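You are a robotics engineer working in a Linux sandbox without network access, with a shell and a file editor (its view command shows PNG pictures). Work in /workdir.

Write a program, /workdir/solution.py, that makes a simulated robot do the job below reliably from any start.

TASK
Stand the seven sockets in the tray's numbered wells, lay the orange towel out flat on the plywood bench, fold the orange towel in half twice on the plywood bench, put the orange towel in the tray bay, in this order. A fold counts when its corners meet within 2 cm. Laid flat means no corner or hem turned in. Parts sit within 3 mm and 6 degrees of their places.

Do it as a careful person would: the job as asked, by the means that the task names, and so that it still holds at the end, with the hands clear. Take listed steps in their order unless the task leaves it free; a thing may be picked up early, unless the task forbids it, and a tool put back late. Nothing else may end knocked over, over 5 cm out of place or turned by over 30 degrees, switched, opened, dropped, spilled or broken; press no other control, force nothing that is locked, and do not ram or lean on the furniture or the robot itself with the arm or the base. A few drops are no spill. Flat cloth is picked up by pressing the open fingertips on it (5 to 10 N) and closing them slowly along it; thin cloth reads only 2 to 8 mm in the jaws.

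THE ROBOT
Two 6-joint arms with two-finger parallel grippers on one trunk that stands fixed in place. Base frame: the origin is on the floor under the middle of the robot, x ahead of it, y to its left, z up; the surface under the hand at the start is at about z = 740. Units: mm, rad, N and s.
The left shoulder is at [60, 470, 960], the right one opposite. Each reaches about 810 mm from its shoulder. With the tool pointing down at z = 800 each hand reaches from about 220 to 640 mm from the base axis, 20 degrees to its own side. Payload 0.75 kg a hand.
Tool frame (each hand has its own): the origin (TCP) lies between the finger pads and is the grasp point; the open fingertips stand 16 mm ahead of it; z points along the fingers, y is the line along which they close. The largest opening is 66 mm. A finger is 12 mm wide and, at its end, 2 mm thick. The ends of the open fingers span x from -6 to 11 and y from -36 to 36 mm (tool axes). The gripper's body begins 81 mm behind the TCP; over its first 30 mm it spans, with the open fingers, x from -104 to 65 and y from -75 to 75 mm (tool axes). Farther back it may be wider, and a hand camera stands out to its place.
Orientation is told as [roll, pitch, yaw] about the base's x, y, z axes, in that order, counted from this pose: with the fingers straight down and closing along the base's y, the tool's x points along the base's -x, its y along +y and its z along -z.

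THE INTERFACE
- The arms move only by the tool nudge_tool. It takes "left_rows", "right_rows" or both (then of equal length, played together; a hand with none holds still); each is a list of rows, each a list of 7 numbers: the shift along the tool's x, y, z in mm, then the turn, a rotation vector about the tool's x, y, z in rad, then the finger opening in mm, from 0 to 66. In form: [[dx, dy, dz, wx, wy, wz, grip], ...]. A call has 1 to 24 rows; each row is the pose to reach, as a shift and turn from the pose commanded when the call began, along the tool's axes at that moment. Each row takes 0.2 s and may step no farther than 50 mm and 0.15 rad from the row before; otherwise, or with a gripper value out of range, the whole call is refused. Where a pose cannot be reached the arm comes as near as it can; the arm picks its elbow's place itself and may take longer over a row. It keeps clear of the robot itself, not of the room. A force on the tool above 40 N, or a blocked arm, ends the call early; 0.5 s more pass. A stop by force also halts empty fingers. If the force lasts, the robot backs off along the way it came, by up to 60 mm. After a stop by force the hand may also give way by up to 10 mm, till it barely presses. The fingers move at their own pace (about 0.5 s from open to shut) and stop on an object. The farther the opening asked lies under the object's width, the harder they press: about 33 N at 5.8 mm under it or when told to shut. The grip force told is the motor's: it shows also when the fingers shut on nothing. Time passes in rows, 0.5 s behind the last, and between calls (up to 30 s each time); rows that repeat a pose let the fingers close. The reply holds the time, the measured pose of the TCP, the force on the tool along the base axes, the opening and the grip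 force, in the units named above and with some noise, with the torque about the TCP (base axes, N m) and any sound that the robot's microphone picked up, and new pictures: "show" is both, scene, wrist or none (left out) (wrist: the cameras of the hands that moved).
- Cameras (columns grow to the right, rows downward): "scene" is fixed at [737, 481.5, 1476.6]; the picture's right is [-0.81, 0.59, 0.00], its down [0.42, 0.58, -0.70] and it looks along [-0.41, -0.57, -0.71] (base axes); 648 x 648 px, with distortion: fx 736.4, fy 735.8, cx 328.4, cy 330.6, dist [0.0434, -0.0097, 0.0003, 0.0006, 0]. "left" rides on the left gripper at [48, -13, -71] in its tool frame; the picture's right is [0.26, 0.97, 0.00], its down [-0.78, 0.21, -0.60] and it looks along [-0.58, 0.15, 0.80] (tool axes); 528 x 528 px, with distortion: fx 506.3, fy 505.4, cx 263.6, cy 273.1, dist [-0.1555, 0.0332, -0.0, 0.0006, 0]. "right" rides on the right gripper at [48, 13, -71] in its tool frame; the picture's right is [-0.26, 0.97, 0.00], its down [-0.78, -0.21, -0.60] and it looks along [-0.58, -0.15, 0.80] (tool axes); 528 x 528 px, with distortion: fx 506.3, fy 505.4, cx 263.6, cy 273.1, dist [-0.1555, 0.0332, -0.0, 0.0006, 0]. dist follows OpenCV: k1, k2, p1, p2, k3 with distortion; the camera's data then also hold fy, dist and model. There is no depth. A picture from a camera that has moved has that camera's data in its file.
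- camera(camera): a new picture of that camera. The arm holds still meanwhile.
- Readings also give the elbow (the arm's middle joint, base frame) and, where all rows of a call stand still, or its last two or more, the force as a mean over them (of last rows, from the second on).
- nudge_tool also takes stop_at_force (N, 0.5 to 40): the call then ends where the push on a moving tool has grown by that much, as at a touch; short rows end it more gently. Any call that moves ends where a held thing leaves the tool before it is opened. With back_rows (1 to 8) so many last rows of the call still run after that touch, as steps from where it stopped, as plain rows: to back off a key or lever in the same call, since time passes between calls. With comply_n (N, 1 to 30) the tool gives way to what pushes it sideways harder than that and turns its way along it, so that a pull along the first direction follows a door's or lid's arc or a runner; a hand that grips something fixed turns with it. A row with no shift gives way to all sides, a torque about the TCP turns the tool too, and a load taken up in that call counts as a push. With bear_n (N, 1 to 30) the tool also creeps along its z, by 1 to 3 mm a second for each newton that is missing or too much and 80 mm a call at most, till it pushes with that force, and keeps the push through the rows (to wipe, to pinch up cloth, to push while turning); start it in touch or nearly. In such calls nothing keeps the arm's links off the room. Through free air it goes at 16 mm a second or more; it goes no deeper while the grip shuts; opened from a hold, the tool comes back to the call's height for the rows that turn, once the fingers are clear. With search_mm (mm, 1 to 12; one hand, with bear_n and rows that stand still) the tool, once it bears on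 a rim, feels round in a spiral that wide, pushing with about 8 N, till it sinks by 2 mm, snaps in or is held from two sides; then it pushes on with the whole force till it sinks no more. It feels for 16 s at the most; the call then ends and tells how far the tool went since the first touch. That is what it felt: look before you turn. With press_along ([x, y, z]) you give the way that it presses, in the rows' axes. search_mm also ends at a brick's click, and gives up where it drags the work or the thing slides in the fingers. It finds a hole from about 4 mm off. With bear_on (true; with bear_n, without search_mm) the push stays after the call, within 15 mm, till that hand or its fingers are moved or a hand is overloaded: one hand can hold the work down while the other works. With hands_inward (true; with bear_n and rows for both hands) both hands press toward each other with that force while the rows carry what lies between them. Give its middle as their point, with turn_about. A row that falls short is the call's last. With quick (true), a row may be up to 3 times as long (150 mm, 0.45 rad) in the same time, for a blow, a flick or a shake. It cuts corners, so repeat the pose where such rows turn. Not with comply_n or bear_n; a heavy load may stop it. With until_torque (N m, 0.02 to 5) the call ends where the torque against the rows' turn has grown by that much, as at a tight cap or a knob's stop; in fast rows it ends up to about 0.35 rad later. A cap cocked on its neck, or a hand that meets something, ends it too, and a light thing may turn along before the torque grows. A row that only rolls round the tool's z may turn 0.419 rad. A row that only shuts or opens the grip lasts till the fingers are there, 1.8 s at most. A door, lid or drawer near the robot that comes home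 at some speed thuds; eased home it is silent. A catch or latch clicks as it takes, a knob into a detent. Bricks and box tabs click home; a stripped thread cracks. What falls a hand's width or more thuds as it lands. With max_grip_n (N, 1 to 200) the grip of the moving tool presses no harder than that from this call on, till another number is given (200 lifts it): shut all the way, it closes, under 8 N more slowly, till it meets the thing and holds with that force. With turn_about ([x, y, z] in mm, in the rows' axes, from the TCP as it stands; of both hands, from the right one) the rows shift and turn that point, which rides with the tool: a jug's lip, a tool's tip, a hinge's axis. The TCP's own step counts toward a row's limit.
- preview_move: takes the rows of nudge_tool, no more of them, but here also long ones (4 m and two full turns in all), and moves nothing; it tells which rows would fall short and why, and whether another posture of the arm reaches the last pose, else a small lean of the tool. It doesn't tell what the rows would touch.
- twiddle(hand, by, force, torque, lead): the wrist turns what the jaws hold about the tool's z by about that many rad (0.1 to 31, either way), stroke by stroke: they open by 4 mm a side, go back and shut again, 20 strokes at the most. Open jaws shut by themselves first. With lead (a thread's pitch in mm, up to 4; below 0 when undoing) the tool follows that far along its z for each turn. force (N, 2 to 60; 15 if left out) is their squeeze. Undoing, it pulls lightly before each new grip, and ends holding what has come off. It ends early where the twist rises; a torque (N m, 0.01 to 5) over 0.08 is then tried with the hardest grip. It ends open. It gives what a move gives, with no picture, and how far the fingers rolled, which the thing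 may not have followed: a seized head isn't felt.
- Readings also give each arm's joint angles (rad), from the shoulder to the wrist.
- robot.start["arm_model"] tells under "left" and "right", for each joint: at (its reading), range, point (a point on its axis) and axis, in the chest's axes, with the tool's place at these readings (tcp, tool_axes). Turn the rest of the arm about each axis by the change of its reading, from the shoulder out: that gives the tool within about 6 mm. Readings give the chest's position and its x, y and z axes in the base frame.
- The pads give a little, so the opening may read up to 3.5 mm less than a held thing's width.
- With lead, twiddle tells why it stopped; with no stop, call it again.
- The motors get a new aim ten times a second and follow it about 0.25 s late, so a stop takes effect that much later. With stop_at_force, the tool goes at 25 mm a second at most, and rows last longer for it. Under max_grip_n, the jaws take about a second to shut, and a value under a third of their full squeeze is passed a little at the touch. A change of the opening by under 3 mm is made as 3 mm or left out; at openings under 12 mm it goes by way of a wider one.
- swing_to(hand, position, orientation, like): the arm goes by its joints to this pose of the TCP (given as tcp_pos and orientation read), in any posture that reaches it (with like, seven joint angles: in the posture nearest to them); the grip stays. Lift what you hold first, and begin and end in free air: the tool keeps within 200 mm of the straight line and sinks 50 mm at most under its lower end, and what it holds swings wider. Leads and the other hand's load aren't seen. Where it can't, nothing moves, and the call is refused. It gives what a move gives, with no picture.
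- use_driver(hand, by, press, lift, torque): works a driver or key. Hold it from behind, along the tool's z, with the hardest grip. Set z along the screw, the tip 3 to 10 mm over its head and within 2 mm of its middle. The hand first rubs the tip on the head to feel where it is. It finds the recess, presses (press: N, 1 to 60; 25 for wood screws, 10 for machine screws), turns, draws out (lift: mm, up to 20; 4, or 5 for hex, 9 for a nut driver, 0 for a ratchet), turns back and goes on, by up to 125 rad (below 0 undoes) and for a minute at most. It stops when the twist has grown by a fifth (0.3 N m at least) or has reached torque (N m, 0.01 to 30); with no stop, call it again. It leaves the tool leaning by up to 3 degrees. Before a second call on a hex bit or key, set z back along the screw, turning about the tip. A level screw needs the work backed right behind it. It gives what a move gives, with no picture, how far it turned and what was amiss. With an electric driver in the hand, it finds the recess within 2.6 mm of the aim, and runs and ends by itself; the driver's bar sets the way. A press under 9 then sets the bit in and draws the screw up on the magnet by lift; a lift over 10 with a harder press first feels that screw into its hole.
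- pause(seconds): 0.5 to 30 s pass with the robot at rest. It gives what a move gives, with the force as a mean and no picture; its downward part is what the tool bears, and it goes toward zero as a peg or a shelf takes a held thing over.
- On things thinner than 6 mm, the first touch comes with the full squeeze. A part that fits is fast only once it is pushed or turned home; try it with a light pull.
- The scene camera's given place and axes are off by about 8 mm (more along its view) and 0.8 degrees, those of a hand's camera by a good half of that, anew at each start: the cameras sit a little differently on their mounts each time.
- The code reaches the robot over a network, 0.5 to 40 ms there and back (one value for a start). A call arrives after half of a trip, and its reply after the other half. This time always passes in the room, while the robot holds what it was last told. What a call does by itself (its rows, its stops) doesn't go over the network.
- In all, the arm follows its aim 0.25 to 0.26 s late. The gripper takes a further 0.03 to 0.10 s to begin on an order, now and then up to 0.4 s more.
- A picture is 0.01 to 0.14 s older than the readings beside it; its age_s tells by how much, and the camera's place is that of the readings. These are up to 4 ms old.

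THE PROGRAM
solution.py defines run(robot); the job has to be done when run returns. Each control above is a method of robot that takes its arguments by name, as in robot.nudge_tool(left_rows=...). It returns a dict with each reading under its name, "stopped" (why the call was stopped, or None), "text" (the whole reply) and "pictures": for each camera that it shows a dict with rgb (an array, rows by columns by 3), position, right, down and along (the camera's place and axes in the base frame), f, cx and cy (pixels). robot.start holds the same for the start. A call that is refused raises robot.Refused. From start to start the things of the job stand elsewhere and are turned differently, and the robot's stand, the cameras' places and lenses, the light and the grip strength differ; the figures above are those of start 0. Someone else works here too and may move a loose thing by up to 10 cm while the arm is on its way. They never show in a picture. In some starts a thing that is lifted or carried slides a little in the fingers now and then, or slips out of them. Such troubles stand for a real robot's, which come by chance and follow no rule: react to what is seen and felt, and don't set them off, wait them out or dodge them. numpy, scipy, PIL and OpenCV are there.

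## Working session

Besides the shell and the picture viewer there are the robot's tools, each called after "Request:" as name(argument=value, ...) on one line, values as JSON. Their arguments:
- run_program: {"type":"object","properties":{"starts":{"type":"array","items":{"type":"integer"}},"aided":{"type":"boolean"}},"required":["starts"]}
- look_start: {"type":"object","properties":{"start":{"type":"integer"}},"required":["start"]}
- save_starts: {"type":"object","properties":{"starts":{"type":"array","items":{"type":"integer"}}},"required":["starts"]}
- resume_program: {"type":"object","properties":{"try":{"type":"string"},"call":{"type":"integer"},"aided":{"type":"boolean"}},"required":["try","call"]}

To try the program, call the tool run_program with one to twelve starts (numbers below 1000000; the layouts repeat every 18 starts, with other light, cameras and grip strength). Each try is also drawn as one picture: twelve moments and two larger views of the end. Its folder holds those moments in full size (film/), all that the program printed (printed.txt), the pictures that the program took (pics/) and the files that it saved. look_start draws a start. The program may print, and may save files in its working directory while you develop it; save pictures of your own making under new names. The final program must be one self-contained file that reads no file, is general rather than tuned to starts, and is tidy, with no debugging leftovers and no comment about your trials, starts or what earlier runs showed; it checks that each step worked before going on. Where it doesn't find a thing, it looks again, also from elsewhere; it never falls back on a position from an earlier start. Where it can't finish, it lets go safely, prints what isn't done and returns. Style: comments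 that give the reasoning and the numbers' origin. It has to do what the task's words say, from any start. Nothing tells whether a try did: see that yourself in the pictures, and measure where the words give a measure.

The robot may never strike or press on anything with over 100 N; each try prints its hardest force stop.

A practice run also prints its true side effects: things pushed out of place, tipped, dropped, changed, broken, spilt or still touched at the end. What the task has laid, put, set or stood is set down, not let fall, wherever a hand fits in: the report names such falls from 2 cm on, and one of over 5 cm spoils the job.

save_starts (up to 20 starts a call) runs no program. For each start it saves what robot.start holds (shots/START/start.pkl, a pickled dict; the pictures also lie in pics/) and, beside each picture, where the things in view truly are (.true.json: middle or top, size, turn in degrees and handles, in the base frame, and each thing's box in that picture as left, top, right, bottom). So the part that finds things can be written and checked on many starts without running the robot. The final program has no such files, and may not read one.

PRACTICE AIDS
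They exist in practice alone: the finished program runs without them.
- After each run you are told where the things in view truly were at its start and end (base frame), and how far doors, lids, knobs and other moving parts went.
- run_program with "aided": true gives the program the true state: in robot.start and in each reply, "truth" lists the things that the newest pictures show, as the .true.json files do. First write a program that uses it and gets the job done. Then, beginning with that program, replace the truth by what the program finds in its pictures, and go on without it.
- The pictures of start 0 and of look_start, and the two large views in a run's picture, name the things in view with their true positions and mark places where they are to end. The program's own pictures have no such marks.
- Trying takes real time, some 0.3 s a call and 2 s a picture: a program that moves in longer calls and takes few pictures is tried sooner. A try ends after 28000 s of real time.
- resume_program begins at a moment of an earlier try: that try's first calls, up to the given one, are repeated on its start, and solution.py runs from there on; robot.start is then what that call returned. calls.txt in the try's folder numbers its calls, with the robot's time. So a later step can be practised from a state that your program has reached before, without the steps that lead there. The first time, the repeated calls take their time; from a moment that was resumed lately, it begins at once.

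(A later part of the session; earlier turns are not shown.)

```bash
cd /workdir; python3 -c "
import pickle
s=pickle.load(open('shots/0/start.pkl','rb'))
print(s.keys())
print(type(s))
"; pip list 2>/dev/null; which gcc g++ cc; python3 --version
```

```text
dict_keys(['stopped', 'text', 't', 'left_tcp_pos', 'left_orientation', 'left_ft_force', 'left_torque', 'left_finger_gap', 'left_grasp_force', 'left_joint angles', 'left_elbow', 'right_tcp_pos', 'right_orientation', 'right_ft_force', 'right_torque', 'right_finger_gap', 'right_grasp_force', 'right_joint angles', 'right_elbow', 'chest position', 'chest axes', 'pictures', 'arm_model'])
<class 'dict'>
Python 3.13.15which: no gcc in (/usr/local/sbin:/usr/local/bin:/usr/sbin:/usr/bin:/sbin:/bin)
which: no g++ in (/usr/local/sbin:/usr/local/bin:/usr/sbin:/usr/bin:/sbin:/bin)
which: no cc in (/usr/local/sbin:/usr/local/bin:/usr/sbin:/usr/bin:/sbin:/bin)
```

```bash
mkdir -p /workdir/dev && cd /workdir && cat > dev/base0.py <<'EOF'
import numpy as np, cv2, pickle, time, os
from scipy.spatial.transform import Rotation as Rot
np.set_printoptions(precision=1, suppress=True, linewidth=200)
R0 = np.diag([-1.0, 1.0, -1.0])
SH = {'left': np.array([60., 470, 960]), 'right': np.array([60., -470, 960])}
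def rpy2R(o): return Rot.from_euler('xyz', o).as_matrix() @ R0
def R2rpy(R): return Rot.from_matrix(R @ R0).as_euler('xyz')
def ori(yaw, tilt=0., tdir=None):
    R = Rot.from_euler('z', yaw).as_matrix() @ R0
    if tdir is None: tdir = yaw
    ax = np.array([np.sin(tdir), -np.cos(tdir), 0])
    return Rot.from_rotvec(ax * tilt).as_matrix() @ R
class Bot:
    def __init__(s, robot):
        s.r = robot; s.last = robot.start; s.log = []
        s.cmd = {h: s.meas(h) for h in SH}
        s.grip = {h: float(np.clip(s.last[h + '_finger_gap'], 0, 66)) for h in SH}
        for h in SH:
            if s.grip[h] < 12: s.grip[h] = 0.
        s.n = 0
    def meas(s, h): return np.array(s.last[h + '_tcp_pos'], float), rpy2R(s.last[h + '_orientation'])
    def take(s, res, tag=''):
        s.last = res; s.n += 1
        s.log.append(dict(res=res, cmd=dict(s.cmd), tag=tag))
        return res
    def show(s, h, tag=''):
        p, R = s.meas(h); pc, Rc = s.cmd[h]
        print(f"[{s.n}] t={s.last['t']:.1f} {tag} {h} p={p} cmd-p={pc-p} rot={np.degrees(Rot.from_matrix(Rc@R.T).as_rotvec())} F={s.last[h+'_ft_force']} gap={s.last[h+'_finger_gap']} gf={s.last[h+'_grasp_force']} stop={s.last['stopped']}")
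    def rows(s, h, poses):
        p0, Rc = s.cmd[h]
        return [[*map(float, Rc.T @ (p - p0)), *map(float, Rot.from_matrix(Rc.T @ R).as_rotvec()), float(g)] for p, R, g in poses]
    def play(s, paths, tag='', **kw):
        n = max(len(v) for v in paths.values())
        paths = {h: v + [v[-1]] * (n - len(v)) for h, v in paths.items()}
        for i in range(0, n, 24):
            a = {h + '_rows': s.rows(h, v[i:i + 24]) for h, v in paths.items()}
            res = s.r.nudge_tool(**a, **kw)
            for h, v in paths.items():
                p, R, g = v[min(i + 23, n - 1)]; s.cmd[h] = (p, R); s.grip[h] = g
            s.take(res, tag)
            for h in paths: s.show(h, tag)
            if res['stopped']: break
        return res
    def line(s, h, p, R=None, g=None, step=40., n=None, frm=None):
        p0, Ra = frm or s.cmd[h]; p = np.array(p, float)
        R = Ra if R is None else R; g = s.grip[h] if g is None else g
        w = Rot.from_matrix(R @ Ra.T).as_rotvec()
        n = n or max(1, int(np.ceil(max(np.linalg.norm(p - p0) / step, np.linalg.norm(w) / 0.14))))
        return [(p0 + (p - p0) * k / n, Rot.from_rotvec(w * k / n).as_matrix() @ Ra, g) for k in range(1, n + 1)]
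    def move(s, h, p, R=None, g=None, step=40., tag='', **kw):
        return s.play({h: s.line(h, p, R, g, step)}, tag, **kw)
    def cam(s, c, tag=''):
        res = s.r.camera(camera=c); s.take(res, tag); return res['pictures'][c]
    def truth(s, name):
        for t in s.last.get('truth', []):
            if t['name'] == name: return t
    def save(s): pickle.dump(s.log, open('log.pkl', 'wb'))
EOF
cat > dev/e1.py <<'EOF'
def run(robot):
    b = Bot(robot)
    print(os.getcwd(), os.listdir('.'), [a for a in dir(robot) if not a.startswith('_')])
    tr = robot.start['truth']; print(type(tr), str(tr)[:300])
    t0 = time.time()
    try:
        # look at tray with left from different poses
        for p, R in [((330, 130, 900), ori(0)), ((330, 130, 900), ori(-0.8)), ((390, 130, 850), ori(0)), ((390, 220, 850), ori(0)), ((390, 60, 850), ori(-0.5, 0.3, -0.9)), ((380, 130, 950), ori(0, -0.5)),((300, 300, 1000), ori(0))]:
            r = b.move('left', p, R, show='wrist'); print(time.time() - t0)
        print(r['text'])
        r = b.move('right', (420, -230, 950), ori(0.5), show='both')
        print(r['text']); print(r['truth'])
        c = np.array([385., -269, 743]) + [14, 8, 0]
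        b.move('right', [c[0], c[1], 800], ori(0.5), g=40, show='wrist')
        b.move('right', [c[0], c[1], 772], ori(0.5), g=40, step=10)
        p, R = b.cmd['right']
        r = b.play({'right': [(p, R, 40)] * 8}, bear_n=7, show='wrist'); print(r['text'])
        r = b.play({'right': [(p, R, g) for g in np.linspace(36, 0, 10)] + [(p, R, 0)] * 3}, bear_n=7, show='both'); print(r['text']); print(time.time() - t0)
        r = b.move('right', p + [0, 0, 150], step=25, show='both'); print(r['text']); print(time.time() - t0)
        r = b.move('right', [420, -230, 1230], step=35, show='both'); print(r['text']); print(time.time() - t0)
        print(b.truth('orange towel'))
        r = robot.pause(seconds=3); print(time.time() - t0)
        b.cam('scene'); print(b.truth('orange towel')); print(time.time() - t0)
    finally:
        b.save()
EOF
cat dev/base0.py dev/e1.py > solution.py
```

```text
(no output)
```

Request:
run_program(starts=[0], aided=true)

```text
start 0: the program ran to its end; ended at 29 s after 16 calls; force stops 0; side effects: hand towel is still touched; picture: runs/002_start0/film.png
truly, at the start (base frame, mm): eleven millimetre socket middle [329.0, 24.0, 758.0], turned -109.0 degrees; thirteen millimetre socket middle [319.0, -224.0, 759.0], turned -147.0 degrees; fifteen millimetre socket middle [295.0, 210.0, 760.0], turned -49.0 degrees; seventeen millimetre socket middle [326.0, 152.0, 760.0], turned 106.0 degrees; nineteen millimetre socket middle [317.0, 74.0, 761.0], turned 0.0 degrees; twenty-two millimetre socket middle [310.0, 261.0, 762.0], turned -85.0 degrees; twenty-four millimetre socket middle [315.0, -83.0, 762.0], turned 14.0 degrees; orange towel middle [524.0, -190.0, 761.0], its own corners [[568.0, -199.0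, 743.0], [568.0, -84.0, 743.0], [385.0, -269.0, 743.0], [617.0, -289.0, 743.0]], 27% lying open; plywood bench top [600.0, -40.0, 740.0], turned 90.0 degrees; tray bay top [527.0, 123.0, 748.0], turned -90.0 degrees; call-out tray middle [502.0, 123.0, 760.0], turned -90.0 degrees; red tape gun middle [459.0, 369.0, 769.0], turned 2.0 degrees
truly, at the end (base frame, mm): eleven millimetre socket middle [329.0, 24.0, 758.0], turned -109.0 degrees; thirteen millimetre socket middle [319.0, -224.0, 759.0], turned -147.0 degrees; fifteen millimetre socket middle [295.0, 210.0, 760.0], turned -49.0 degrees; seventeen millimetre socket middle [326.0, 152.0, 760.0], turned 106.0 degrees; nineteen millimetre socket middle [317.0, 74.0, 761.0], turned 0.0 degrees; twenty-two millimetre socket middle [310.0, 261.0, 762.0], turned -85.0 degrees; twenty-four millimetre socket middle [315.0, -83.0, 762.0], turned 14.0 degrees; orange towel middle [439.0, -223.0, 919.0], its own corners [[559.0, -204.0, 748.0], [365.0, -265.0, 764.0], [406.0, -239.0, 1176.0], [473.0, -280.0, 924.0]], 15% lying open; plywood bench top [600.0, -40.0, 740.0], turned 90.0 degrees; tray bay top [527.0, 123.0, 748.0], turned -90.0 degrees; red tape gun middle [459.0, 369.0, 769.0], turned 2.0 degrees; brown carton right bottom flap middle [370.0, 540.0, 744.0], turned to -0.0 degrees (shut 90.0, open 0.0); call-out tray middle [502.0, 123.0, 760.0], turned -90.0 degrees; brown carton back bottom flap middle [366.0, 575.0, 751.0], turned to 0.0 degrees (shut 90.0, open 0.0); brown carton right wall middle [455.0, 540.0, 744.0], turned to 2.0 degrees (shut 90.0, open 0.0); brown carton back wall middle [455.0, 575.0, 751.0], turned to 178.0 degrees (shut 90.0, open 0.0)
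truly, parts that move: brown carton right bottom flap turns from 90 (shut) to 0 (open) degrees: -0 at the start, -0 to -0 on the way, -0 at the end; brown carton back bottom flap turns from 90 (shut) to 0 (open) degrees: 0 at the start, 0 to 0 on the way, 0 at the end; brown carton right wall turns from 90 (shut) to 0 (open) degrees: 2 at the start, 2 to 2 on the way, 2 at the end; brown carton back wall turns from 90 (shut) to 0 (open) degrees: 178 at the start, 178 to 178 on the way, 178 at the end
22.6
left_tcp_pos: [298.8, 298.5, 999.7]
left_orientation: [-0.005, 0.009, 0.0]
left_ft_force: [1.9, -1.0, -0.3]
left_torque: [0.01, 0.04, -0.01]
left_finger_gap: 66.0
left_grasp_force: 0.1
left_joint angles: [0.616, -0.188, 0.0, 1.983, 0.01, 1.353, 0.613]
left_elbow: [61.9, 469.0, 1265.9]
right_tcp_pos: [395.1, -261.7, 895.8]
right_orientation: [0.007, 0.018, 0.499]
right_ft_force: [0.3, 0.4, -1.4]
right_torque: [0.07, -0.02, -0.01]
right_finger_gap: 3.9
right_grasp_force: 32.6
right_joint angles: [0.552, 0.253, 0.0, 1.805, 0.01, 1.103, 0.047]
right_elbow: [172.9, -399.9, 1236.1]
right joints allow a turn about the tool's z of: [2.967, -2.967]
chest position: [-0.0, 0.1, 960.0]
chest axes: [[1.0, 0.0, 0.0], [0.0, 1.0, 0.0], [0.0, 0.0, 1.0]]
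28.526746034622192
[14] t=25.0  right p=[ 417.5 -234.2 1180.7] cmd-p=[ 2.5  4.2 49.3] rot=[-0.2  0.   0.2] F=[-3.3, -2.1, -4.8] gap=3.8 gf=32.6 stop=None
t: 25.0
left_tcp_pos: [298.8, 298.6, 999.8]
left_orientation: [-0.005, 0.009, 0.0]
left_ft_force: [0.9, -1.3, 0.4]
left_torque: [0.02, 0.05, -0.02]
left_finger_gap: 66.0
left_grasp_force: 0.1
left_joint angles: [0.616, -0.19, 0.0, 1.983, 0.01, 1.353, 0.613]
left_elbow: [61.9, 469.0, 1265.9]
right_tcp_pos: [417.5, -234.2, 1180.7]
right_orientation: [0.003, -0.002, 0.496]
right_ft_force: [-3.3, -2.1, -4.8]
right_torque: [0.06, -0.01, -0.03]
right_finger_gap: 3.8
right_grasp_force: 32.6
right_joint angles: [0.581, 0.459, 0.0, 0.476, 0.005, 2.204, 0.089]
right_elbow: [216.0, -368.2, 1202.1]
right hand out of reach, approached as far as the arm can: row 9 (row 9: joint 5 at its end (1 is at the shoulder); short by 33.0 mm and 0.0 rad)
right joints allow a turn about the tool's z of: [2.967, -3.142]
chest position: [-0.0, 0.1, 960.0]
chest axes: [[1.0, 0.0, 0.0], [0.0, 1.0, 0.0], [0.0, 0.0, 1.0]]
33.631685733795166
{'name': 'orange towel', 'centre': [434.0, -221.0, 919.0], 'corners': [[333.0, -233.0, 768.0], [424.0, -286.0, 918.0], [559.0, -204.0, 748.0], [450.0, -133.0, 743.0]], 'top_z': 1178.0, 'own_corners': [[559.0, -204.0, 748.0], [333.0, -233.0, 768.0], [406.0, -240.0, 1175.0], [454.0, -283.0, 922.0]], 'lies_open': 0.16}
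38.4236159324646
{'name': 'orange towel', 'centre': [439.0, -223.0, 919.0], 'corners': [[365.0, -266.0, 764.0], [489.0, -276.0, 761.0], [559.0, -204.0, 748.0], [449.0, -133.0, 743.0]], 'top_z': 1178.0, 'own_corners': [[559.0, -204.0, 748.0], [365.0, -266.0, 764.0], [406.0, -239.0, 1176.0], [473.0, -280.0, 924.0]], 'lies_open': 0.15}
39.26302361488342
```

```bash
cd /workdir; ls runs/002_start0 runs/002_start0/*/ | head -70; grep -v '^left_\|^right_\|^chest' runs/002_start0/printed.txt | cut -c1-260 | head -60; cat runs/002_start0/calls.txt | cut -c1-200
```

```text
runs/002_start0:
calls.txt
film
film.png
log.pkl
pics
printed.txt
solution.py

runs/002_start0/film/:
00_0s.png
01_6s.png
02_6s.png
03_11s.png
04_12s.png
05_21s.png
06_21s.png
07_23s.png
08_25s.png
09_29s.png
10_29s.png
11_29s.png

runs/002_start0/pics/:
000_left.json
000_left.png
000_right.json
000_right.png
000_scene.json
000_scene.png
001_left.json
001_left.png
002_left.json
002_left.png
003_left.json
003_left.png
004_left.json
004_left.png
006_left.json
006_left.png
007_left.json
007_left.png
008_left.json
008_left.png
010_right.json
010_right.png
010_scene.json
010_scene.png
011_right.json
011_right.png
013_right.json
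013_right.png
014_right.json
014_right.png
014_scene.json
014_scene.png
015_right.json
015_right.png
015_scene.json
015_scene.png
016_right.json
016_right.png
016_scene.json
016_scene.png
018_scene.json
018_scene.png
/workdir/runs/002_start0 ['.link', 'solution.py', 'printed.txt', 'pics'] ['Refused', 'start']
<class 'list'> [{'name': 'eleven millimetre socket', 'centre': [329.0, 24.0, 758.0], 'size': [16.0, 17.0, 37.0], 'yaw': -109.0, 'tilt': 0, 'foot_top_z': [740.0, 777.0]}, {'name': 'thirteen millimetre socket', 'centre': [319.0, -224.0, 759.0], 'size': [19.0, 19
[1] t=1.4  left p=[334.2 130.1 905.3] cmd-p=[-4.2 -0.1 -5.3] rot=[0.5 0.4 0. ] F=[-0.5, -0.4, 1.5] gap=66.0 gf=0.1 stop=None
1.308915376663208
[2] t=3.1  left p=[332.1 129.2 903.6] cmd-p=[-2.1  0.8 -3.6] rot=[ 0.4  0.2 -0.5] F=[-0.4, 0.8, 0.9] gap=66.0 gf=0.1 stop=None
2.8450653553009033
[3] t=4.9  left p=[387.6 131.5 851.4] cmd-p=[ 2.4 -1.5 -1.4] rot=[-0.  -0.3  0.2] F=[-2.4, 3.1, 0.1] gap=66.0 gf=0.0 stop=None
4.217844486236572
[4] t=6.0  left p=[389.8 218.3 845.7] cmd-p=[0.2 1.7 4.3] rot=[-0.1 -0.7 -0.2] F=[3.7, -0.9, 0.0] gap=66.0 gf=0.1 stop=None
5.37516713142395
[5] t=7.6  left p=[388.6  62.2 850.6] cmd-p=[ 1.4 -2.2 -0.6] rot=[-0.4 -0.5 -0.1] F=[-1.7, 2.2, 0.6] gap=66.0 gf=0.0 stop=None
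6.8601531982421875
[6] t=9.5  left p=[380.7 131.5 951.2] cmd-p=[-0.7 -1.5 -1.2] rot=[0.2 0.5 0. ] F=[-4.3, 3.1, -1.4] gap=66.0 gf=0.0 stop=None
8.41012454032898
[7] t=11.0  left p=[ 299.4  296.9 1000.9] cmd-p=[ 0.6  3.1 -0.9] rot=[ 0.4 -0.6 -0. ] F=[-0.2, -1.6, 1.9] gap=66.0 gf=0.1 stop=None
9.763498306274414
t: 11.0
left joints allow a turn about the tool's z of: [3.665, -2.443]
[8] t=12.5  right p=[ 421.2 -229.2  954.7] cmd-p=[-1.2 -0.8 -4.7] rot=[-0.3  0.4 -0.1] F=[-0.4, -1.5, 0.6] gap=66.0 gf=0.1 stop=None
t: 12.5
right joints allow a turn about the tool's z of: [2.967, -3.142]
[{'name': 'eleven millimetre socket', 'centre': [329.0, 24.0, 758.0], 'size': [16.0, 17.0, 37.0], 'yaw': -109.0, 'tilt': 0, 'foot_top_z': [740.0, 777.0]}, {'name': 'thirteen millimetre socket', 'centre': [319.0, -224.0, 759.0], 'size': [19.0, 19.0, 38.0], 'yaw
[9] t=13.8  right p=[ 399.6 -258.4  806. ] cmd-p=[-0.6 -2.6 -6. ] rot=[-0.5  0.5 -0.1] F=[0.7, 0.8, 0.6] gap=40.0 gf=0.1 stop=None
[10] t=15.0  right p=[ 401.  -258.2  776.4] cmd-p=[-2.  -2.8 -4.4] rot=[-0.4  0.2 -0.1] F=[0.4, 0.2, 0.1] gap=40.0 gf=0.2 stop=None
[11] t=17.1  right p=[ 402.8 -257.4  758.8] cmd-p=[-3.8 -3.6 13.2] rot=[-0.6  0.7 -0.5] F=[-2.1, -2.2, 12.8] gap=39.9 gf=0.1 stop=None
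t: 17.1
right joints allow a turn about the tool's z of: [2.967, -2.967]
[12] t=20.9  right p=[ 400.3 -254.2  759. ] cmd-p=[-1.3 -6.8 13. ] rot=[-0.7  0.5 -0.3] F=[-0.9, 0.4, 8.3] gap=3.9 gf=32.8 stop=None
t: 20.9
right joints allow a turn about the tool's z of: [2.967, -2.967]
24.57439613342285
[13] t=22.6  right p=[ 395.1 -261.7  895.8] cmd-p=[ 3.9  0.7 26.2] rot=[ 0.1 -1.1  0.1] F=[0.3, 0.4, -1.4] gap=3.9 gf=32.6 stop=None
t: 22.6
right joints allow a turn about the tool's z of: [2.967, -2.967]
28.526746034622192
[14] t=25.0  right p=[ 417.5 -234.2 1180.7] cmd-p=[ 2.5  4.2 49.3] rot=[-0.2  0.   0.2] F=[-3.3, -2.1, -4.8] gap=3.8 gf=32.6 stop=None
t: 25.0
right hand out of reach, approached as far as the arm can: row 9 (row 9: joint 5 at its end (1 is at the shoulder); short by 33.0 mm and 0.0 rad)
right joints allow a turn about the tool's z of: [2.967, -3.142]
33.631685733795166
{'name': 'orange towel', 'centre': [434.0, -221.0, 919.0], 'corners': [[333.0, -233.0, 768.0], [424.0, -286.0, 918.0], [559.0, -204.0, 748.0], [450.0, -133.0, 743.0]], 'top_z': 1178.0, 'own_corners': [[559.0, -204.0, 748.0], [333.0, -233.0, 768.0], [406.0, -24
38.4236159324646
{'name': 'orange towel', 'centre': [439.0, -223.0, 919.0], 'corners': [[365.0, -266.0, 764.0], [489.0, -276.0, 761.0], [559.0, -204.0, 748.0], [449.0, -133.0, 743.0]], 'top_z': 1178.0, 'own_corners': [[559.0, -204.0, 748.0], [365.0, -266.0, 764.0], [406.0, -23
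39.26302361488342
1 1.4 s nudge_tool
2 3.1 s nudge_tool
3 4.9 s nudge_tool
4 6.0 s nudge_tool
5 7.6 s nudge_tool
6 9.5 s nudge_tool
7 11.0 s nudge_tool
8 12.5 s nudge_tool
9 13.8 s nudge_tool
10 15.0 s nudge_tool
11 17.1 s nudge_tool
12 20.9 s nudge_tool
13 22.6 s nudge_tool
14 25.0 s nudge_tool
15 28.5 s pause
16 28.6 s camera
```

View /workdir/runs/002_start0/film.png

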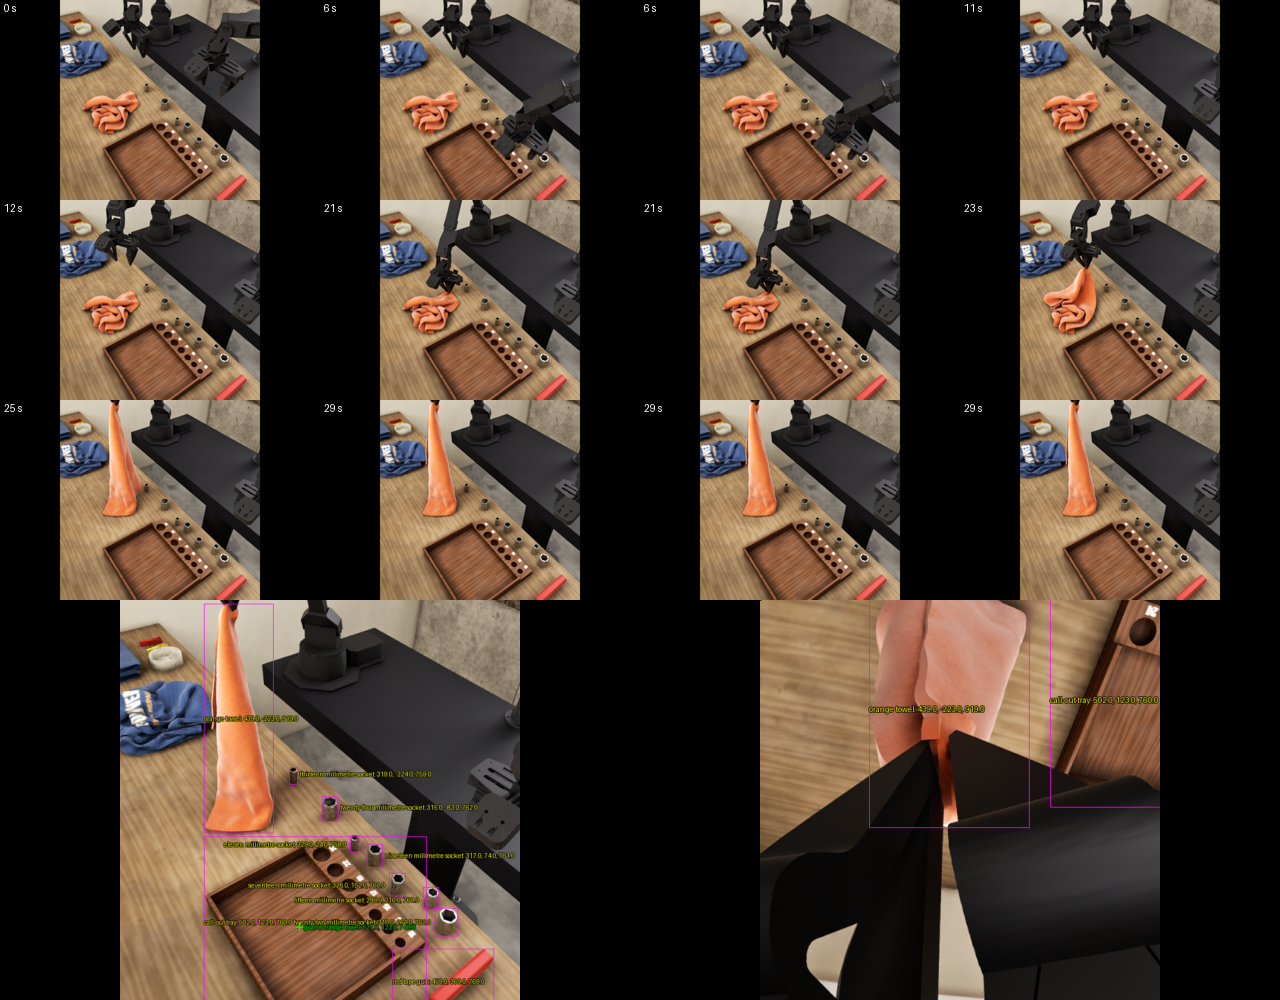

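```bash
cd /workdir; cat > dev/vis.py <<'EOF'
import numpy as np, cv2, pickle, json
from PIL import Image
def camR(p): return np.array([p['right'],p['down'],p['along']],float)
def K(p): return np.array([[p['f'],0,p['cx']],[0,p['fy'],p['cy']],[0,0,1.]])
def proj(p,X):
    X=np.asarray(X,float); c=(X-p['position'])@camR(p).T
    x=c[...,0]/c[...,2]; y=c[...,1]/c[...,2]; k1,k2,p1,p2,k3=p['dist']; r=x*x+y*y
    d=1+k1*r+k2*r*r+k3*r**3
    u=x*d+2*p1*x*y+p2*(r+2*x*x); v=y*d+p1*(r+2*y*y)+2*p2*x*y
    bad=(c[...,2]<=0)|(r>1.0)
    return np.stack([np.where(bad,-1e4,p['f']*u+p['cx']),np.where(bad,-1e4,p['fy']*v+p['cy'])],-1)
def ortho(p,x0,x1,y0,y1,z=740,s=1.):
    # picture up = +x, left = +y
    xs=x1-np.arange(int((x1-x0)/s))*s; ys=y1-np.arange(int((y1-y0)/s))*s
    X=np.stack([*np.meshgrid(xs,ys,indexing='ij'),np.full((len(xs),len(ys)),z)],-1)
    uv=proj(p,X).astype(np.float32)
    return cv2.remap(p['rgb'],uv[...,0],uv[...,1],cv2.INTER_LINEAR)
def grid(im,x0,x1,y0,y1,s=1.,d=100):
    im=im.copy()
    for x in range(int(np.ceil(x0/d))*d,x1,d):
        r=int((x1-x)/s); cv2.line(im,(0,r),(im.shape[1],r),(0,255,255),1); cv2.putText(im,str(x),(2,r-2),0,.4,(255,255,255))
    for y in range(int(np.ceil(y0/d))*d,y1,d):
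        c=int((y1-y)/s); cv2.line(im,(c,0),(c,im.shape[0]),(0,255,255),1); cv2.putText(im,str(y),(c+2,12),0,.4,(255,255,255))
    return im
def tile(ims,n,fn,sc=1.):
    ims=[cv2.resize(i,None,fx=sc,fy=sc,interpolation=cv2.INTER_AREA if sc<1 else cv2.INTER_CUBIC) if sc!=1 else i for i in ims]
    ims=[np.dstack([i]*3) if i.ndim==2 else i for i in ims]
    h=max(i.shape[0] for i in ims); w=max(i.shape[1] for i in ims); m=(len(ims)+n-1)//n
    W=np.zeros((h*m,w*n,3),np.uint8)
    for k,i in enumerate(ims): W[k//n*h:k//n*h+i.shape[0],k%n*w:k%n*w+i.shape[1]]=i
    Image.fromarray(W).save(fn)
def start(s): return pickle.load(open(f'/workdir/shots/{s}/start.pkl','rb'))
def truth(s):
    T={}
    for c in ['scene','left','right']:
        for t in json.load(open(f'/workdir/shots/{s}/pics/000_{c}.true.json'))['things']: T[t['name']]=t
    return T
def loadpic(fn):
    p=json.load(open(fn.replace('.png','.json'))); p={k:(np.array(v) if isinstance(v,list) else v) for k,v in p.items()}
    p['rgb']=np.array(Image.open(fn).convert('RGB')); return p
EOF
cd dev; python3 -c "
from vis import *
B=(100,1000,-1100,700)
tile([grid(ortho(start(s)['pictures']['scene'],*B,s=1.5),*B,s=1.5) for s in (8,1)],1,'/tmp/a.png')
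import glob
tile([loadpic(f'../runs/002_start0/pics/{n}.png')['rgb'] for n in ['001_left','003_left','004_left','007_left','010_right','011_right','013_right','014_right','015_right']],3,'/tmp/b.png',0.9)
"
```

```text
(no output)
```

View /tmp/a.png

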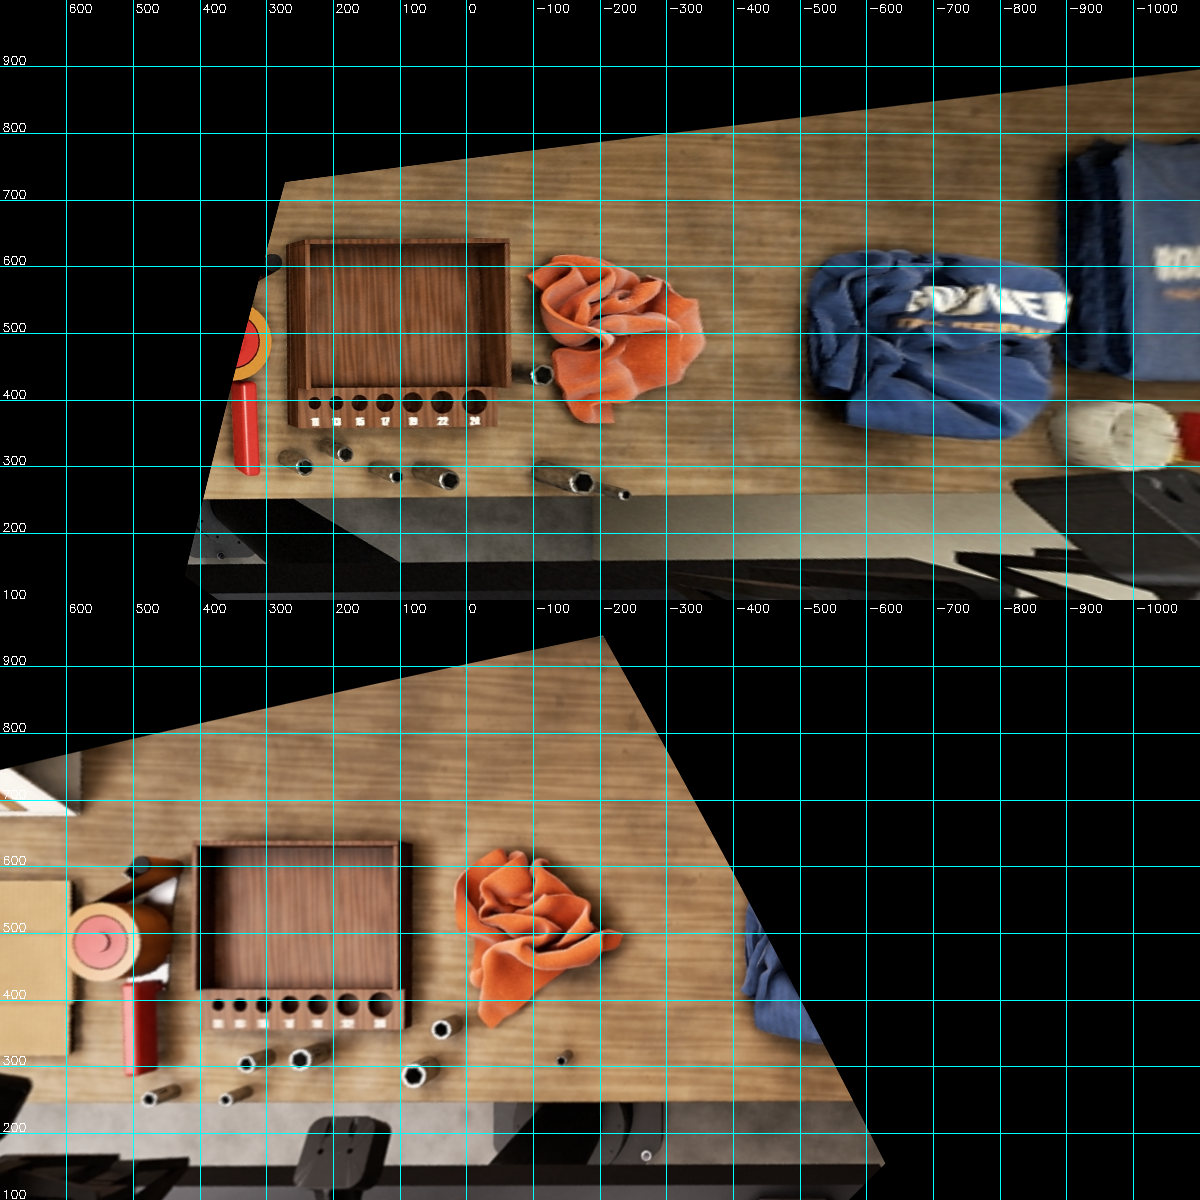

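View /tmp/b.png

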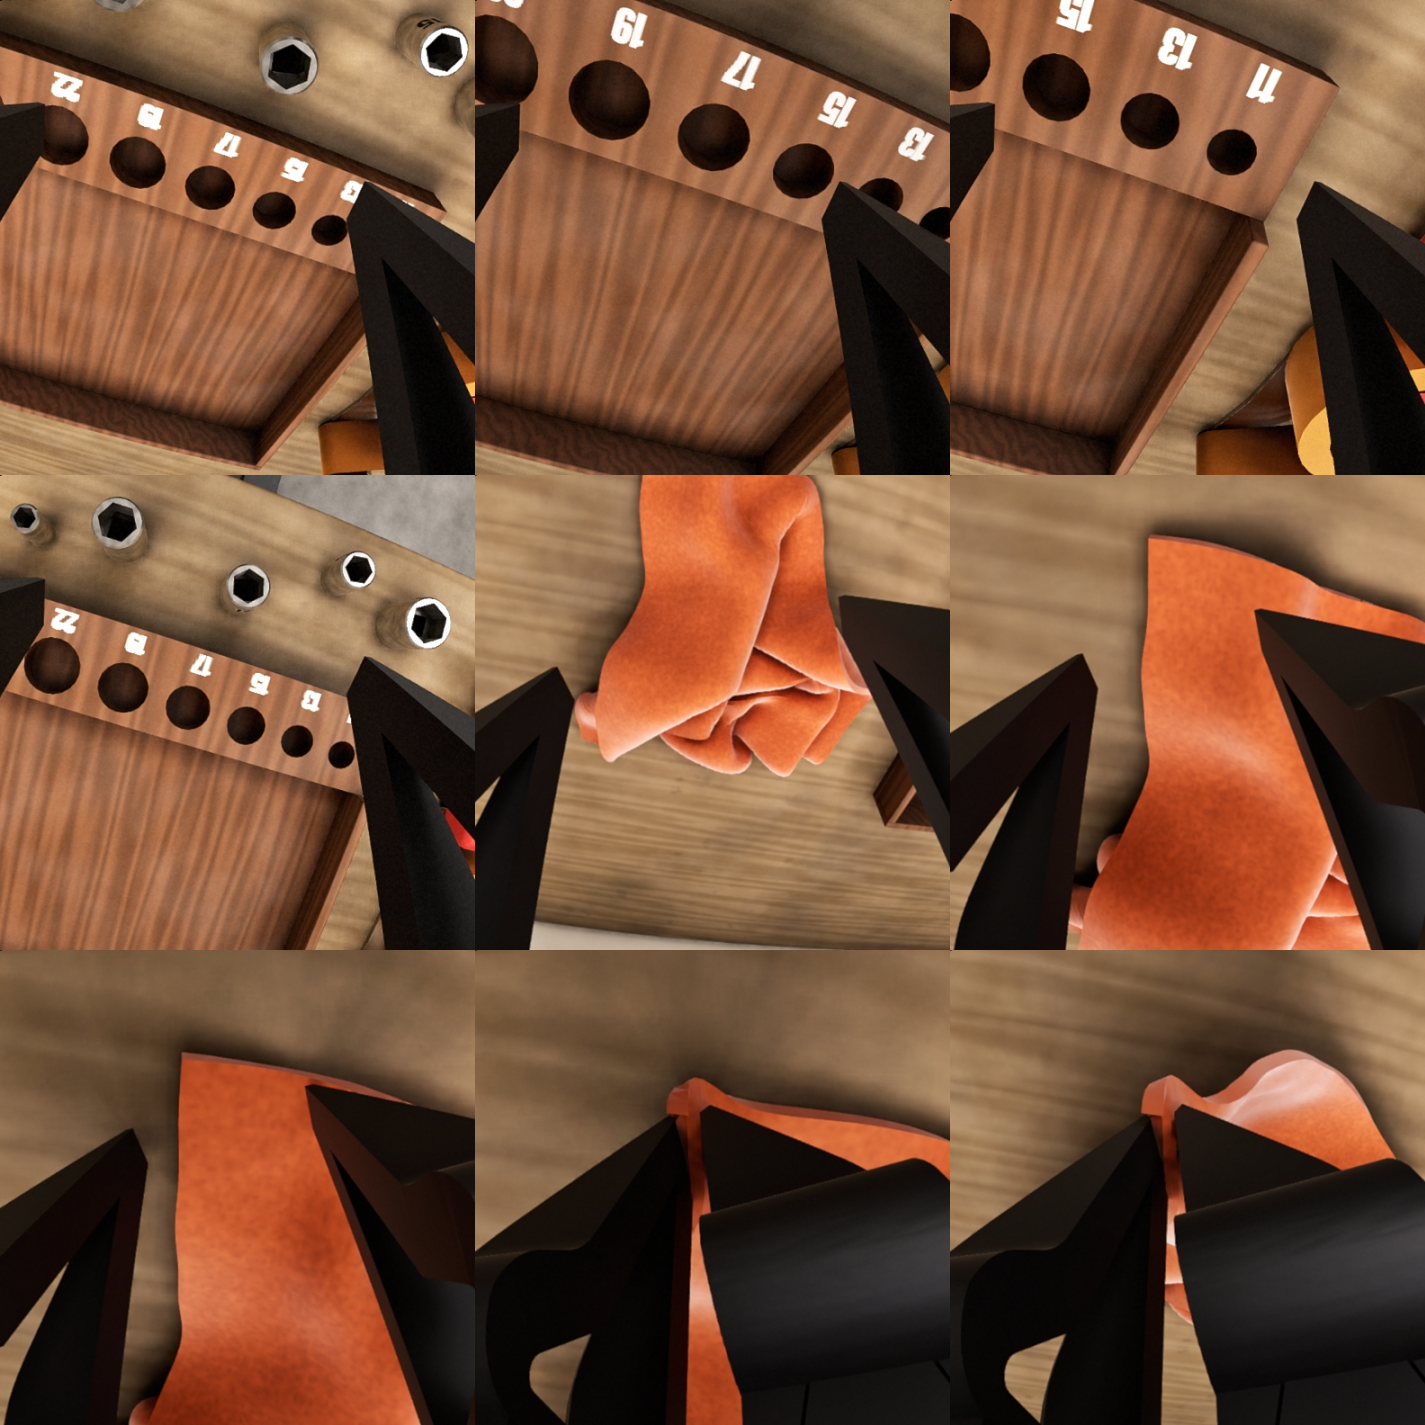

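```bash
cd /workdir && cat >> dev/base0.py <<'EOF'
def azim(h, p): d = np.array(p)[:2] - SH[h][:2]; return np.arctan2(d[1], d[0])
def arm_ok(h, p, R, dmax=580):
    w = np.array(p) - 200 * R[:, 2] - SH[h]; d = np.linalg.norm(w)
    if d > dmax or d < 150: return False
    rho = np.hypot(w[0], w[1]); el = np.arctan2(w[2], rho)
    fe = el - np.arccos((300**2 + d * d - 306**2) / (2 * 300 * d))
    f = np.array([w[0] / rho * np.cos(fe), w[1] / rho * np.cos(fe), np.sin(fe)])
    return np.arccos(np.clip(f @ R[:, 2], -1, 1)) < 2.0
def pose_for(h, p, yaw, tmin=0., dmax=580):
    a = azim(h, p)
    for t in np.arange(tmin, 1.9, 0.02):
        R = ori(yaw, t, a)
        if arm_ok(h, p, R, dmax): return R
    print('UNREACHABLE', h, p); return ori(yaw, 1.3, a)
def tip2tcp(tip, R): return np.array(tip, float) - 16 * R[:, 2]
def resync(b, h): b.cmd[h] = (b.meas(h)[0], b.cmd[h][1])
def pinch(b, h, xy, yaw, g=40, z=742, show=None, bear=7, tmin=0.):
    R = pose_for(h, [xy[0], xy[1], 756], yaw, tmin, 590)
    p = tip2tcp([xy[0], xy[1], z], R)
    b.move(h, p + [0, 0, 70], R, g, tag='over')
    b.move(h, p + [0, 0, 14], R, g, step=15, tag='near')
    e = p + [0, 0, 14] - b.meas(h)[0]
    pc = b.cmd[h][0] + e * 0.8
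    b.play({h: [(pc, R, g)] * 2}, 'fix', show=show)
    dn = [float(v) for v in R.T @ [0, 0, -1]]
    b.play({h: [(pc, R, g)] * 7 + [(pc, R, gg) for gg in np.linspace(g - 4, 0, 9)] + [(pc, R, 0)] * 2}, 'pinch', bear_n=bear, press_along=dn, show=show)
    b.move(h, pc + [0, 0, 60], step=20, tag='up'); resync(b, h)
def towel(b, cam='scene'):
    b.cam(cam); t = b.truth('orange towel')
    if t is None: print('no towel'); return None
    c = np.array(t['own_corners'])
    print('   towel', c.tolist(), 'open', t['lies_open'], 'top', t['top_z'], 'edges', [round(float(np.linalg.norm(c[i] - c[(i + 1) % 4]))) for i in range(4)])
    return c
def both(b, pl, pr, Rl=None, Rr=None, step=40., gl=None, gr=None, **kw):
    n = max(len(b.line('left', pl, Rl, step=step)), len(b.line('right', pr, Rr, step=step)))
    return b.play({'left': b.line('left', pl, Rl, gl, n=n), 'right': b.line('right', pr, Rr, gr, n=n)}, **kw)
EOF
sed -i "s/res = s.r.nudge_tool(\*\*a, \*\*kw)/res = s.r.nudge_tool(**a, **{k: v for k, v in kw.items() if v is not None})/" dev/base0.py
cat > dev/e2.py <<'EOF'
def run(robot):
    b = Bot(robot)
    try:
        c = np.array(b.truth('orange towel')['own_corners']); m = np.array(b.truth('orange towel')['centre'])
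        def inset(i, d=22): v = (m - c[i])[:2]; return c[i][:2] + d * v / np.linalg.norm(v)
        pinch(b, 'right', inset(3), 0.4, show='wrist')
        pinch(b, 'left', inset(2), -0.9, show='wrist')
        towel(b)
        def go(x, z, w=270, yc=-130, step=40, tl=0.5, **kw):
            pl = [x, yc + w / 2, z]; pr = [x, yc - w / 2, z]
            return both(b, pl, pr, pose_for('left', pl, -0.6, tl), pose_for('right', pr, 0.3, tl), step=step, **kw)
        go(480, 1000, 240); towel(b)
        go(450, 1280, 260, tl=1.2); robot.pause(seconds=2); towel(b)
        go(450, 1280, 280, tl=1.2); robot.pause(seconds=1); towel(b)
        go(330, 1280, 280, tl=1.2); robot.pause(seconds=2); towel(b)
    finally:
        b.save()
EOF
cat dev/base0.py dev/e2.py > solution.py
```

```text
(no output)
```

Request:
run_program(starts=[6], aided=true)

```text
start 6: the program ran to its end; ended at 52 s after 22 calls; force stops 0; side effects: hand towel is still touched; picture: runs/003_start6/film.png
truly, at the start (base frame, mm): eleven millimetre socket middle [309.0, 125.0, 758.0], turned 42.0 degrees; thirteen millimetre socket middle [276.0, 412.0, 759.0], turned 93.0 degrees; fifteen millimetre socket middle [382.0, 35.0, 760.0], turned -45.0 degrees; seventeen millimetre socket middle [333.0, 316.0, 760.0], turned 82.0 degrees; nineteen millimetre socket middle [279.0, 198.0, 761.0], turned -52.0 degrees; twenty-two millimetre socket middle [443.0, 23.0, 762.0], turned 6.0 degrees; twenty-four millimetre socket middle [322.0, 60.0, 762.0], turned -122.0 degrees; orange towel middle [549.0, -105.0, 760.0], its own corners [[587.0, -119.0, 743.0], [613.0, -9.0, 743.0], [396.0, -135.0, 744.0], [596.0, -236.0, 743.0]], 26% lying open; plywood bench top [600.0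, 60.0, 740.0], turned 90.0 degrees; tray bay top [527.0, 223.0, 748.0], turned -90.0 degrees; call-out tray middle [502.0, 223.0, 760.0], turned -90.0 degrees; red tape gun middle [459.0, 469.0, 769.0], turned 2.0 degrees
truly, at the end (base frame, mm): eleven millimetre socket middle [309.0, 125.0, 758.0], turned 42.0 degrees; thirteen millimetre socket middle [276.0, 412.0, 759.0], turned 93.0 degrees; fifteen millimetre socket middle [382.0, 35.0, 760.0], turned -45.0 degrees; seventeen millimetre socket middle [333.0, 316.0, 760.0], turned 82.0 degrees; nineteen millimetre socket middle [279.0, 198.0, 761.0], turned -52.0 degrees; twenty-two millimetre socket middle [443.0, 23.0, 762.0], turned 6.0 degrees; twenty-four millimetre socket middle [322.0, 60.0, 762.0], turned -122.0 degrees; orange towel middle [307.0, -19.0, 1012.0], its own corners [[293.0, 18.0, 761.0], [308.0, 29.0, 873.0], [326.0, -18.0, 1278.0], [355.0, -86.0, 1008.0]], 11% lying open; plywood bench top [600.0, 60.0, 740.0], turned 90.0 degrees; tray bay top [527.0, 223.0, 748.0], turned -90.0 degrees
1.8 stop=None
[6] t=15.8 over left p=[ 413.  -120.6  822.3] cmd-p=[-0.  -2.4  2.9] rot=[-0.7  0.2  0. ] F=[-2.9, 4.5, -0.3] gap=40.0 gf=0.3 stop=None
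[7] t=17.1 near left p=[ 413.  -121.8  769.5] cmd-p=[-0.  -1.2 -0.3] rot=[-0.6  0.2  0.1] F=[-1.5, 2.7, 1.1] gap=40.0 gf=0.0 stop=None
[8] t=18.0 fix left p=[ 413.4 -122.   767.7] cmd-p=[-0.5 -2.   1.3] rot=[-0.6  0.2 -0. ] F=[-3.4, 5.6, 0.8] gap=40.0 gf=0.0 stop=None
[9] t=38.5 pinch left p=[ 418.8 -128.6  760.3] cmd-p=[-5.9  4.6  8.7] rot=[1.  1.3 0.1] F=[0.1, 2.0, 9.5] gap=2.9 gf=28.4 stop=None
[10] t=39.6 up left p=[ 413.7 -119.6  783.2] cmd-p=[-0.8 -4.4 45.8] rot=[-1.7 -0.4 -0.1] F=[2.8, -4.9, -1.9] gap=2.9 gf=28.1 stop=None
   towel [[588.0, -119.0, 743.0], [613.0, -9.0, 743.0], [409.0, -126.0, 764.0], [581.0, -250.0, 743.0]] open 0.29 top 800.0 edges [113, 236, 213, 131]
[12] t=41.6  left p=[479.1 -14.2 999. ] cmd-p=[0.9 4.2 1. ] rot=[-2.2 -1.1  0.5] F=[1.1, -1.1, -1.6] gap=2.7 gf=28.5 stop=None
[12] t=41.6  right p=[ 487.  -251.6 1013.7] cmd-p=[ -7.    1.6 -13.7] rot=[-0.1 -1.  -0.1] F=[3.4, 1.9, 0.2] gap=0.0 gf=22.4 stop=None
   towel [[588.0, -119.0, 743.0], [613.0, -8.0, 743.0], [475.0, -20.0, 980.0], [373.0, -22.0, 743.0]] open 0.28 top 991.0 edges [114, 275, 258, 236]
[14] t=43.7  left p=[ 452.9   -9.8 1283. ] cmd-p=[-2.9  9.8 -3. ] rot=[-2.2 -0.9 -0.1] F=[0.5, -0.3, -2.0] gap=2.7 gf=27.4 stop=None
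[14] t=43.7  right p=[ 457.5 -261.9 1289.8] cmd-p=[-7.5  1.9 -9.8] rot=[ 0.1 -1.6 -0.1] F=[-0.2, 0.7, -0.7] gap=0.0 gf=21.6 stop=None
   towel [[457.0, 11.0, 755.0], [447.0, 13.0, 868.0], [453.0, -26.0, 1273.0], [517.0, -60.0, 1003.0]] open 0.1 top 1280.0 edges [113, 407, 280, 265]
[16] t=47.0  left p=[ 451.6   -1.3 1289. ] cmd-p=[-1.6 11.3 -9. ] rot=[-1.4 -0.4  0.3] F=[4.5, -5.1, 3.7] gap=2.7 gf=28.2 stop=None
[16] t=47.0  right p=[ 458.  -271.6 1296.5] cmd-p=[ -8.    1.6 -16.5] rot=[-0.3 -0.7 -0.2] F=[1.8, 1.2, 1.4] gap=0.0 gf=22.0 stop=None
   towel [[462.0, 20.0, 758.0], [449.0, 33.0, 872.0], [453.0, -17.0, 1276.0], [518.0, -42.0, 1006.0]] open 0.1 top 1283.0 edges [115, 407, 279, 262]
[18] t=49.6  left p=[ 329.     0.2 1292.1] cmd-p=[  1.    9.8 -12.1] rot=[-1.2 -0.   0.2] F=[1.7, -3.4, 3.3] gap=2.7 gf=28.2 stop=None
[18] t=49.6  right p=[ 337.3 -274.  1301.9] cmd-p=[ -7.3   4.  -21.9] rot=[-0.7  0.2 -0.1] F=[1.8, 0.9, 1.4] gap=0.0 gf=21.8 stop=None
   towel [[293.0, 18.0, 761.0], [308.0, 29.0, 873.0], [326.0, -18.0, 1278.0], [355.0, -86.0, 1008.0]] open 0.11 top 1286.0 edges [114, 408, 280, 275]
```

```bash
cd /workdir; head -8 runs/003_start6/printed.txt | cut -c1-200; cd dev; python3 -c "
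from vis import *
import glob
fs=[f for f in sorted(glob.glob('../runs/003_start6/pics/*.png')) if '000_' not in f]
print(fs)
tile([cv2.resize(loadpic(f)['rgb'],(400,400),interpolation=cv2.INTER_AREA) for f in fs[:8]],4,'/tmp/b.png')
"
```

```text
[1] t=2.4 over right p=[ 588.5 -217.5  828.2] cmd-p=[ 0.1  2.2 -0.2] rot=[-0.4 -0.5  0.5] F=[-5.3, -1.8, -0.6] gap=40.0 gf=0.1 stop=None
[2] t=3.6 near right p=[ 590.9 -213.6  778. ] cmd-p=[-2.3 -1.7 -6. ] rot=[-0.6  0.   0.3] F=[0.9, 0.1, 1.6] gap=40.0 gf=0.1 stop=None
[3] t=4.5 fix right p=[ 586.9 -215.1  766.3] cmd-p=[-0.2 -1.5  0.9] rot=[-0.5 -0.4  0.3] F=[5.4, 2.8, 1.5] gap=40.0 gf=0.1 stop=None
[4] t=11.9 pinch right p=[ 587.1 -209.9  759.3] cmd-p=[-0.4 -6.7  7.9] rot=[-0.7  0.1 -0.1] F=[-2.3, -0.6, 7.9] gap=0.0 gf=21.7 stop=None
[5] t=13.0 up right p=[ 580.5 -215.6  790.7] cmd-p=[ 6.2 -1.  36.5] rot=[ 0.3 -2.  -0.1] F=[0.1, 0.8, -1.4] gap=0.0 gf=21.8 stop=None
[6] t=15.8 over left p=[ 413.  -120.6  822.3] cmd-p=[-0.  -2.4  2.9] rot=[-0.7  0.2  0. ] F=[-2.9, 4.5, -0.3] gap=40.0 gf=0.3 stop=None
[7] t=17.1 near left p=[ 413.  -121.8  769.5] cmd-p=[-0.  -1.2 -0.3] rot=[-0.6  0.2  0.1] F=[-1.5, 2.7, 1.1] gap=40.0 gf=0.0 stop=None
[8] t=18.0 fix left p=[ 413.4 -122.   767.7] cmd-p=[-0.5 -2.   1.3] rot=[-0.6  0.2 -0. ] F=[-3.4, 5.6, 0.8] gap=40.0 gf=0.0 stop=None
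['../runs/003_start6/pics/003_right.png', '../runs/003_start6/pics/004_right.png', '../runs/003_start6/pics/010_left.png', '../runs/003_start6/pics/011_left.png', '../runs/003_start6/pics/014_scene.png', '../runs/003_start6/pics/016_scene.png', '../runs/003_start6/pics/019_scene.png', '../runs/003_start6/pics/022_scene.png', '../runs/003_start6/pics/025_scene.png']
```

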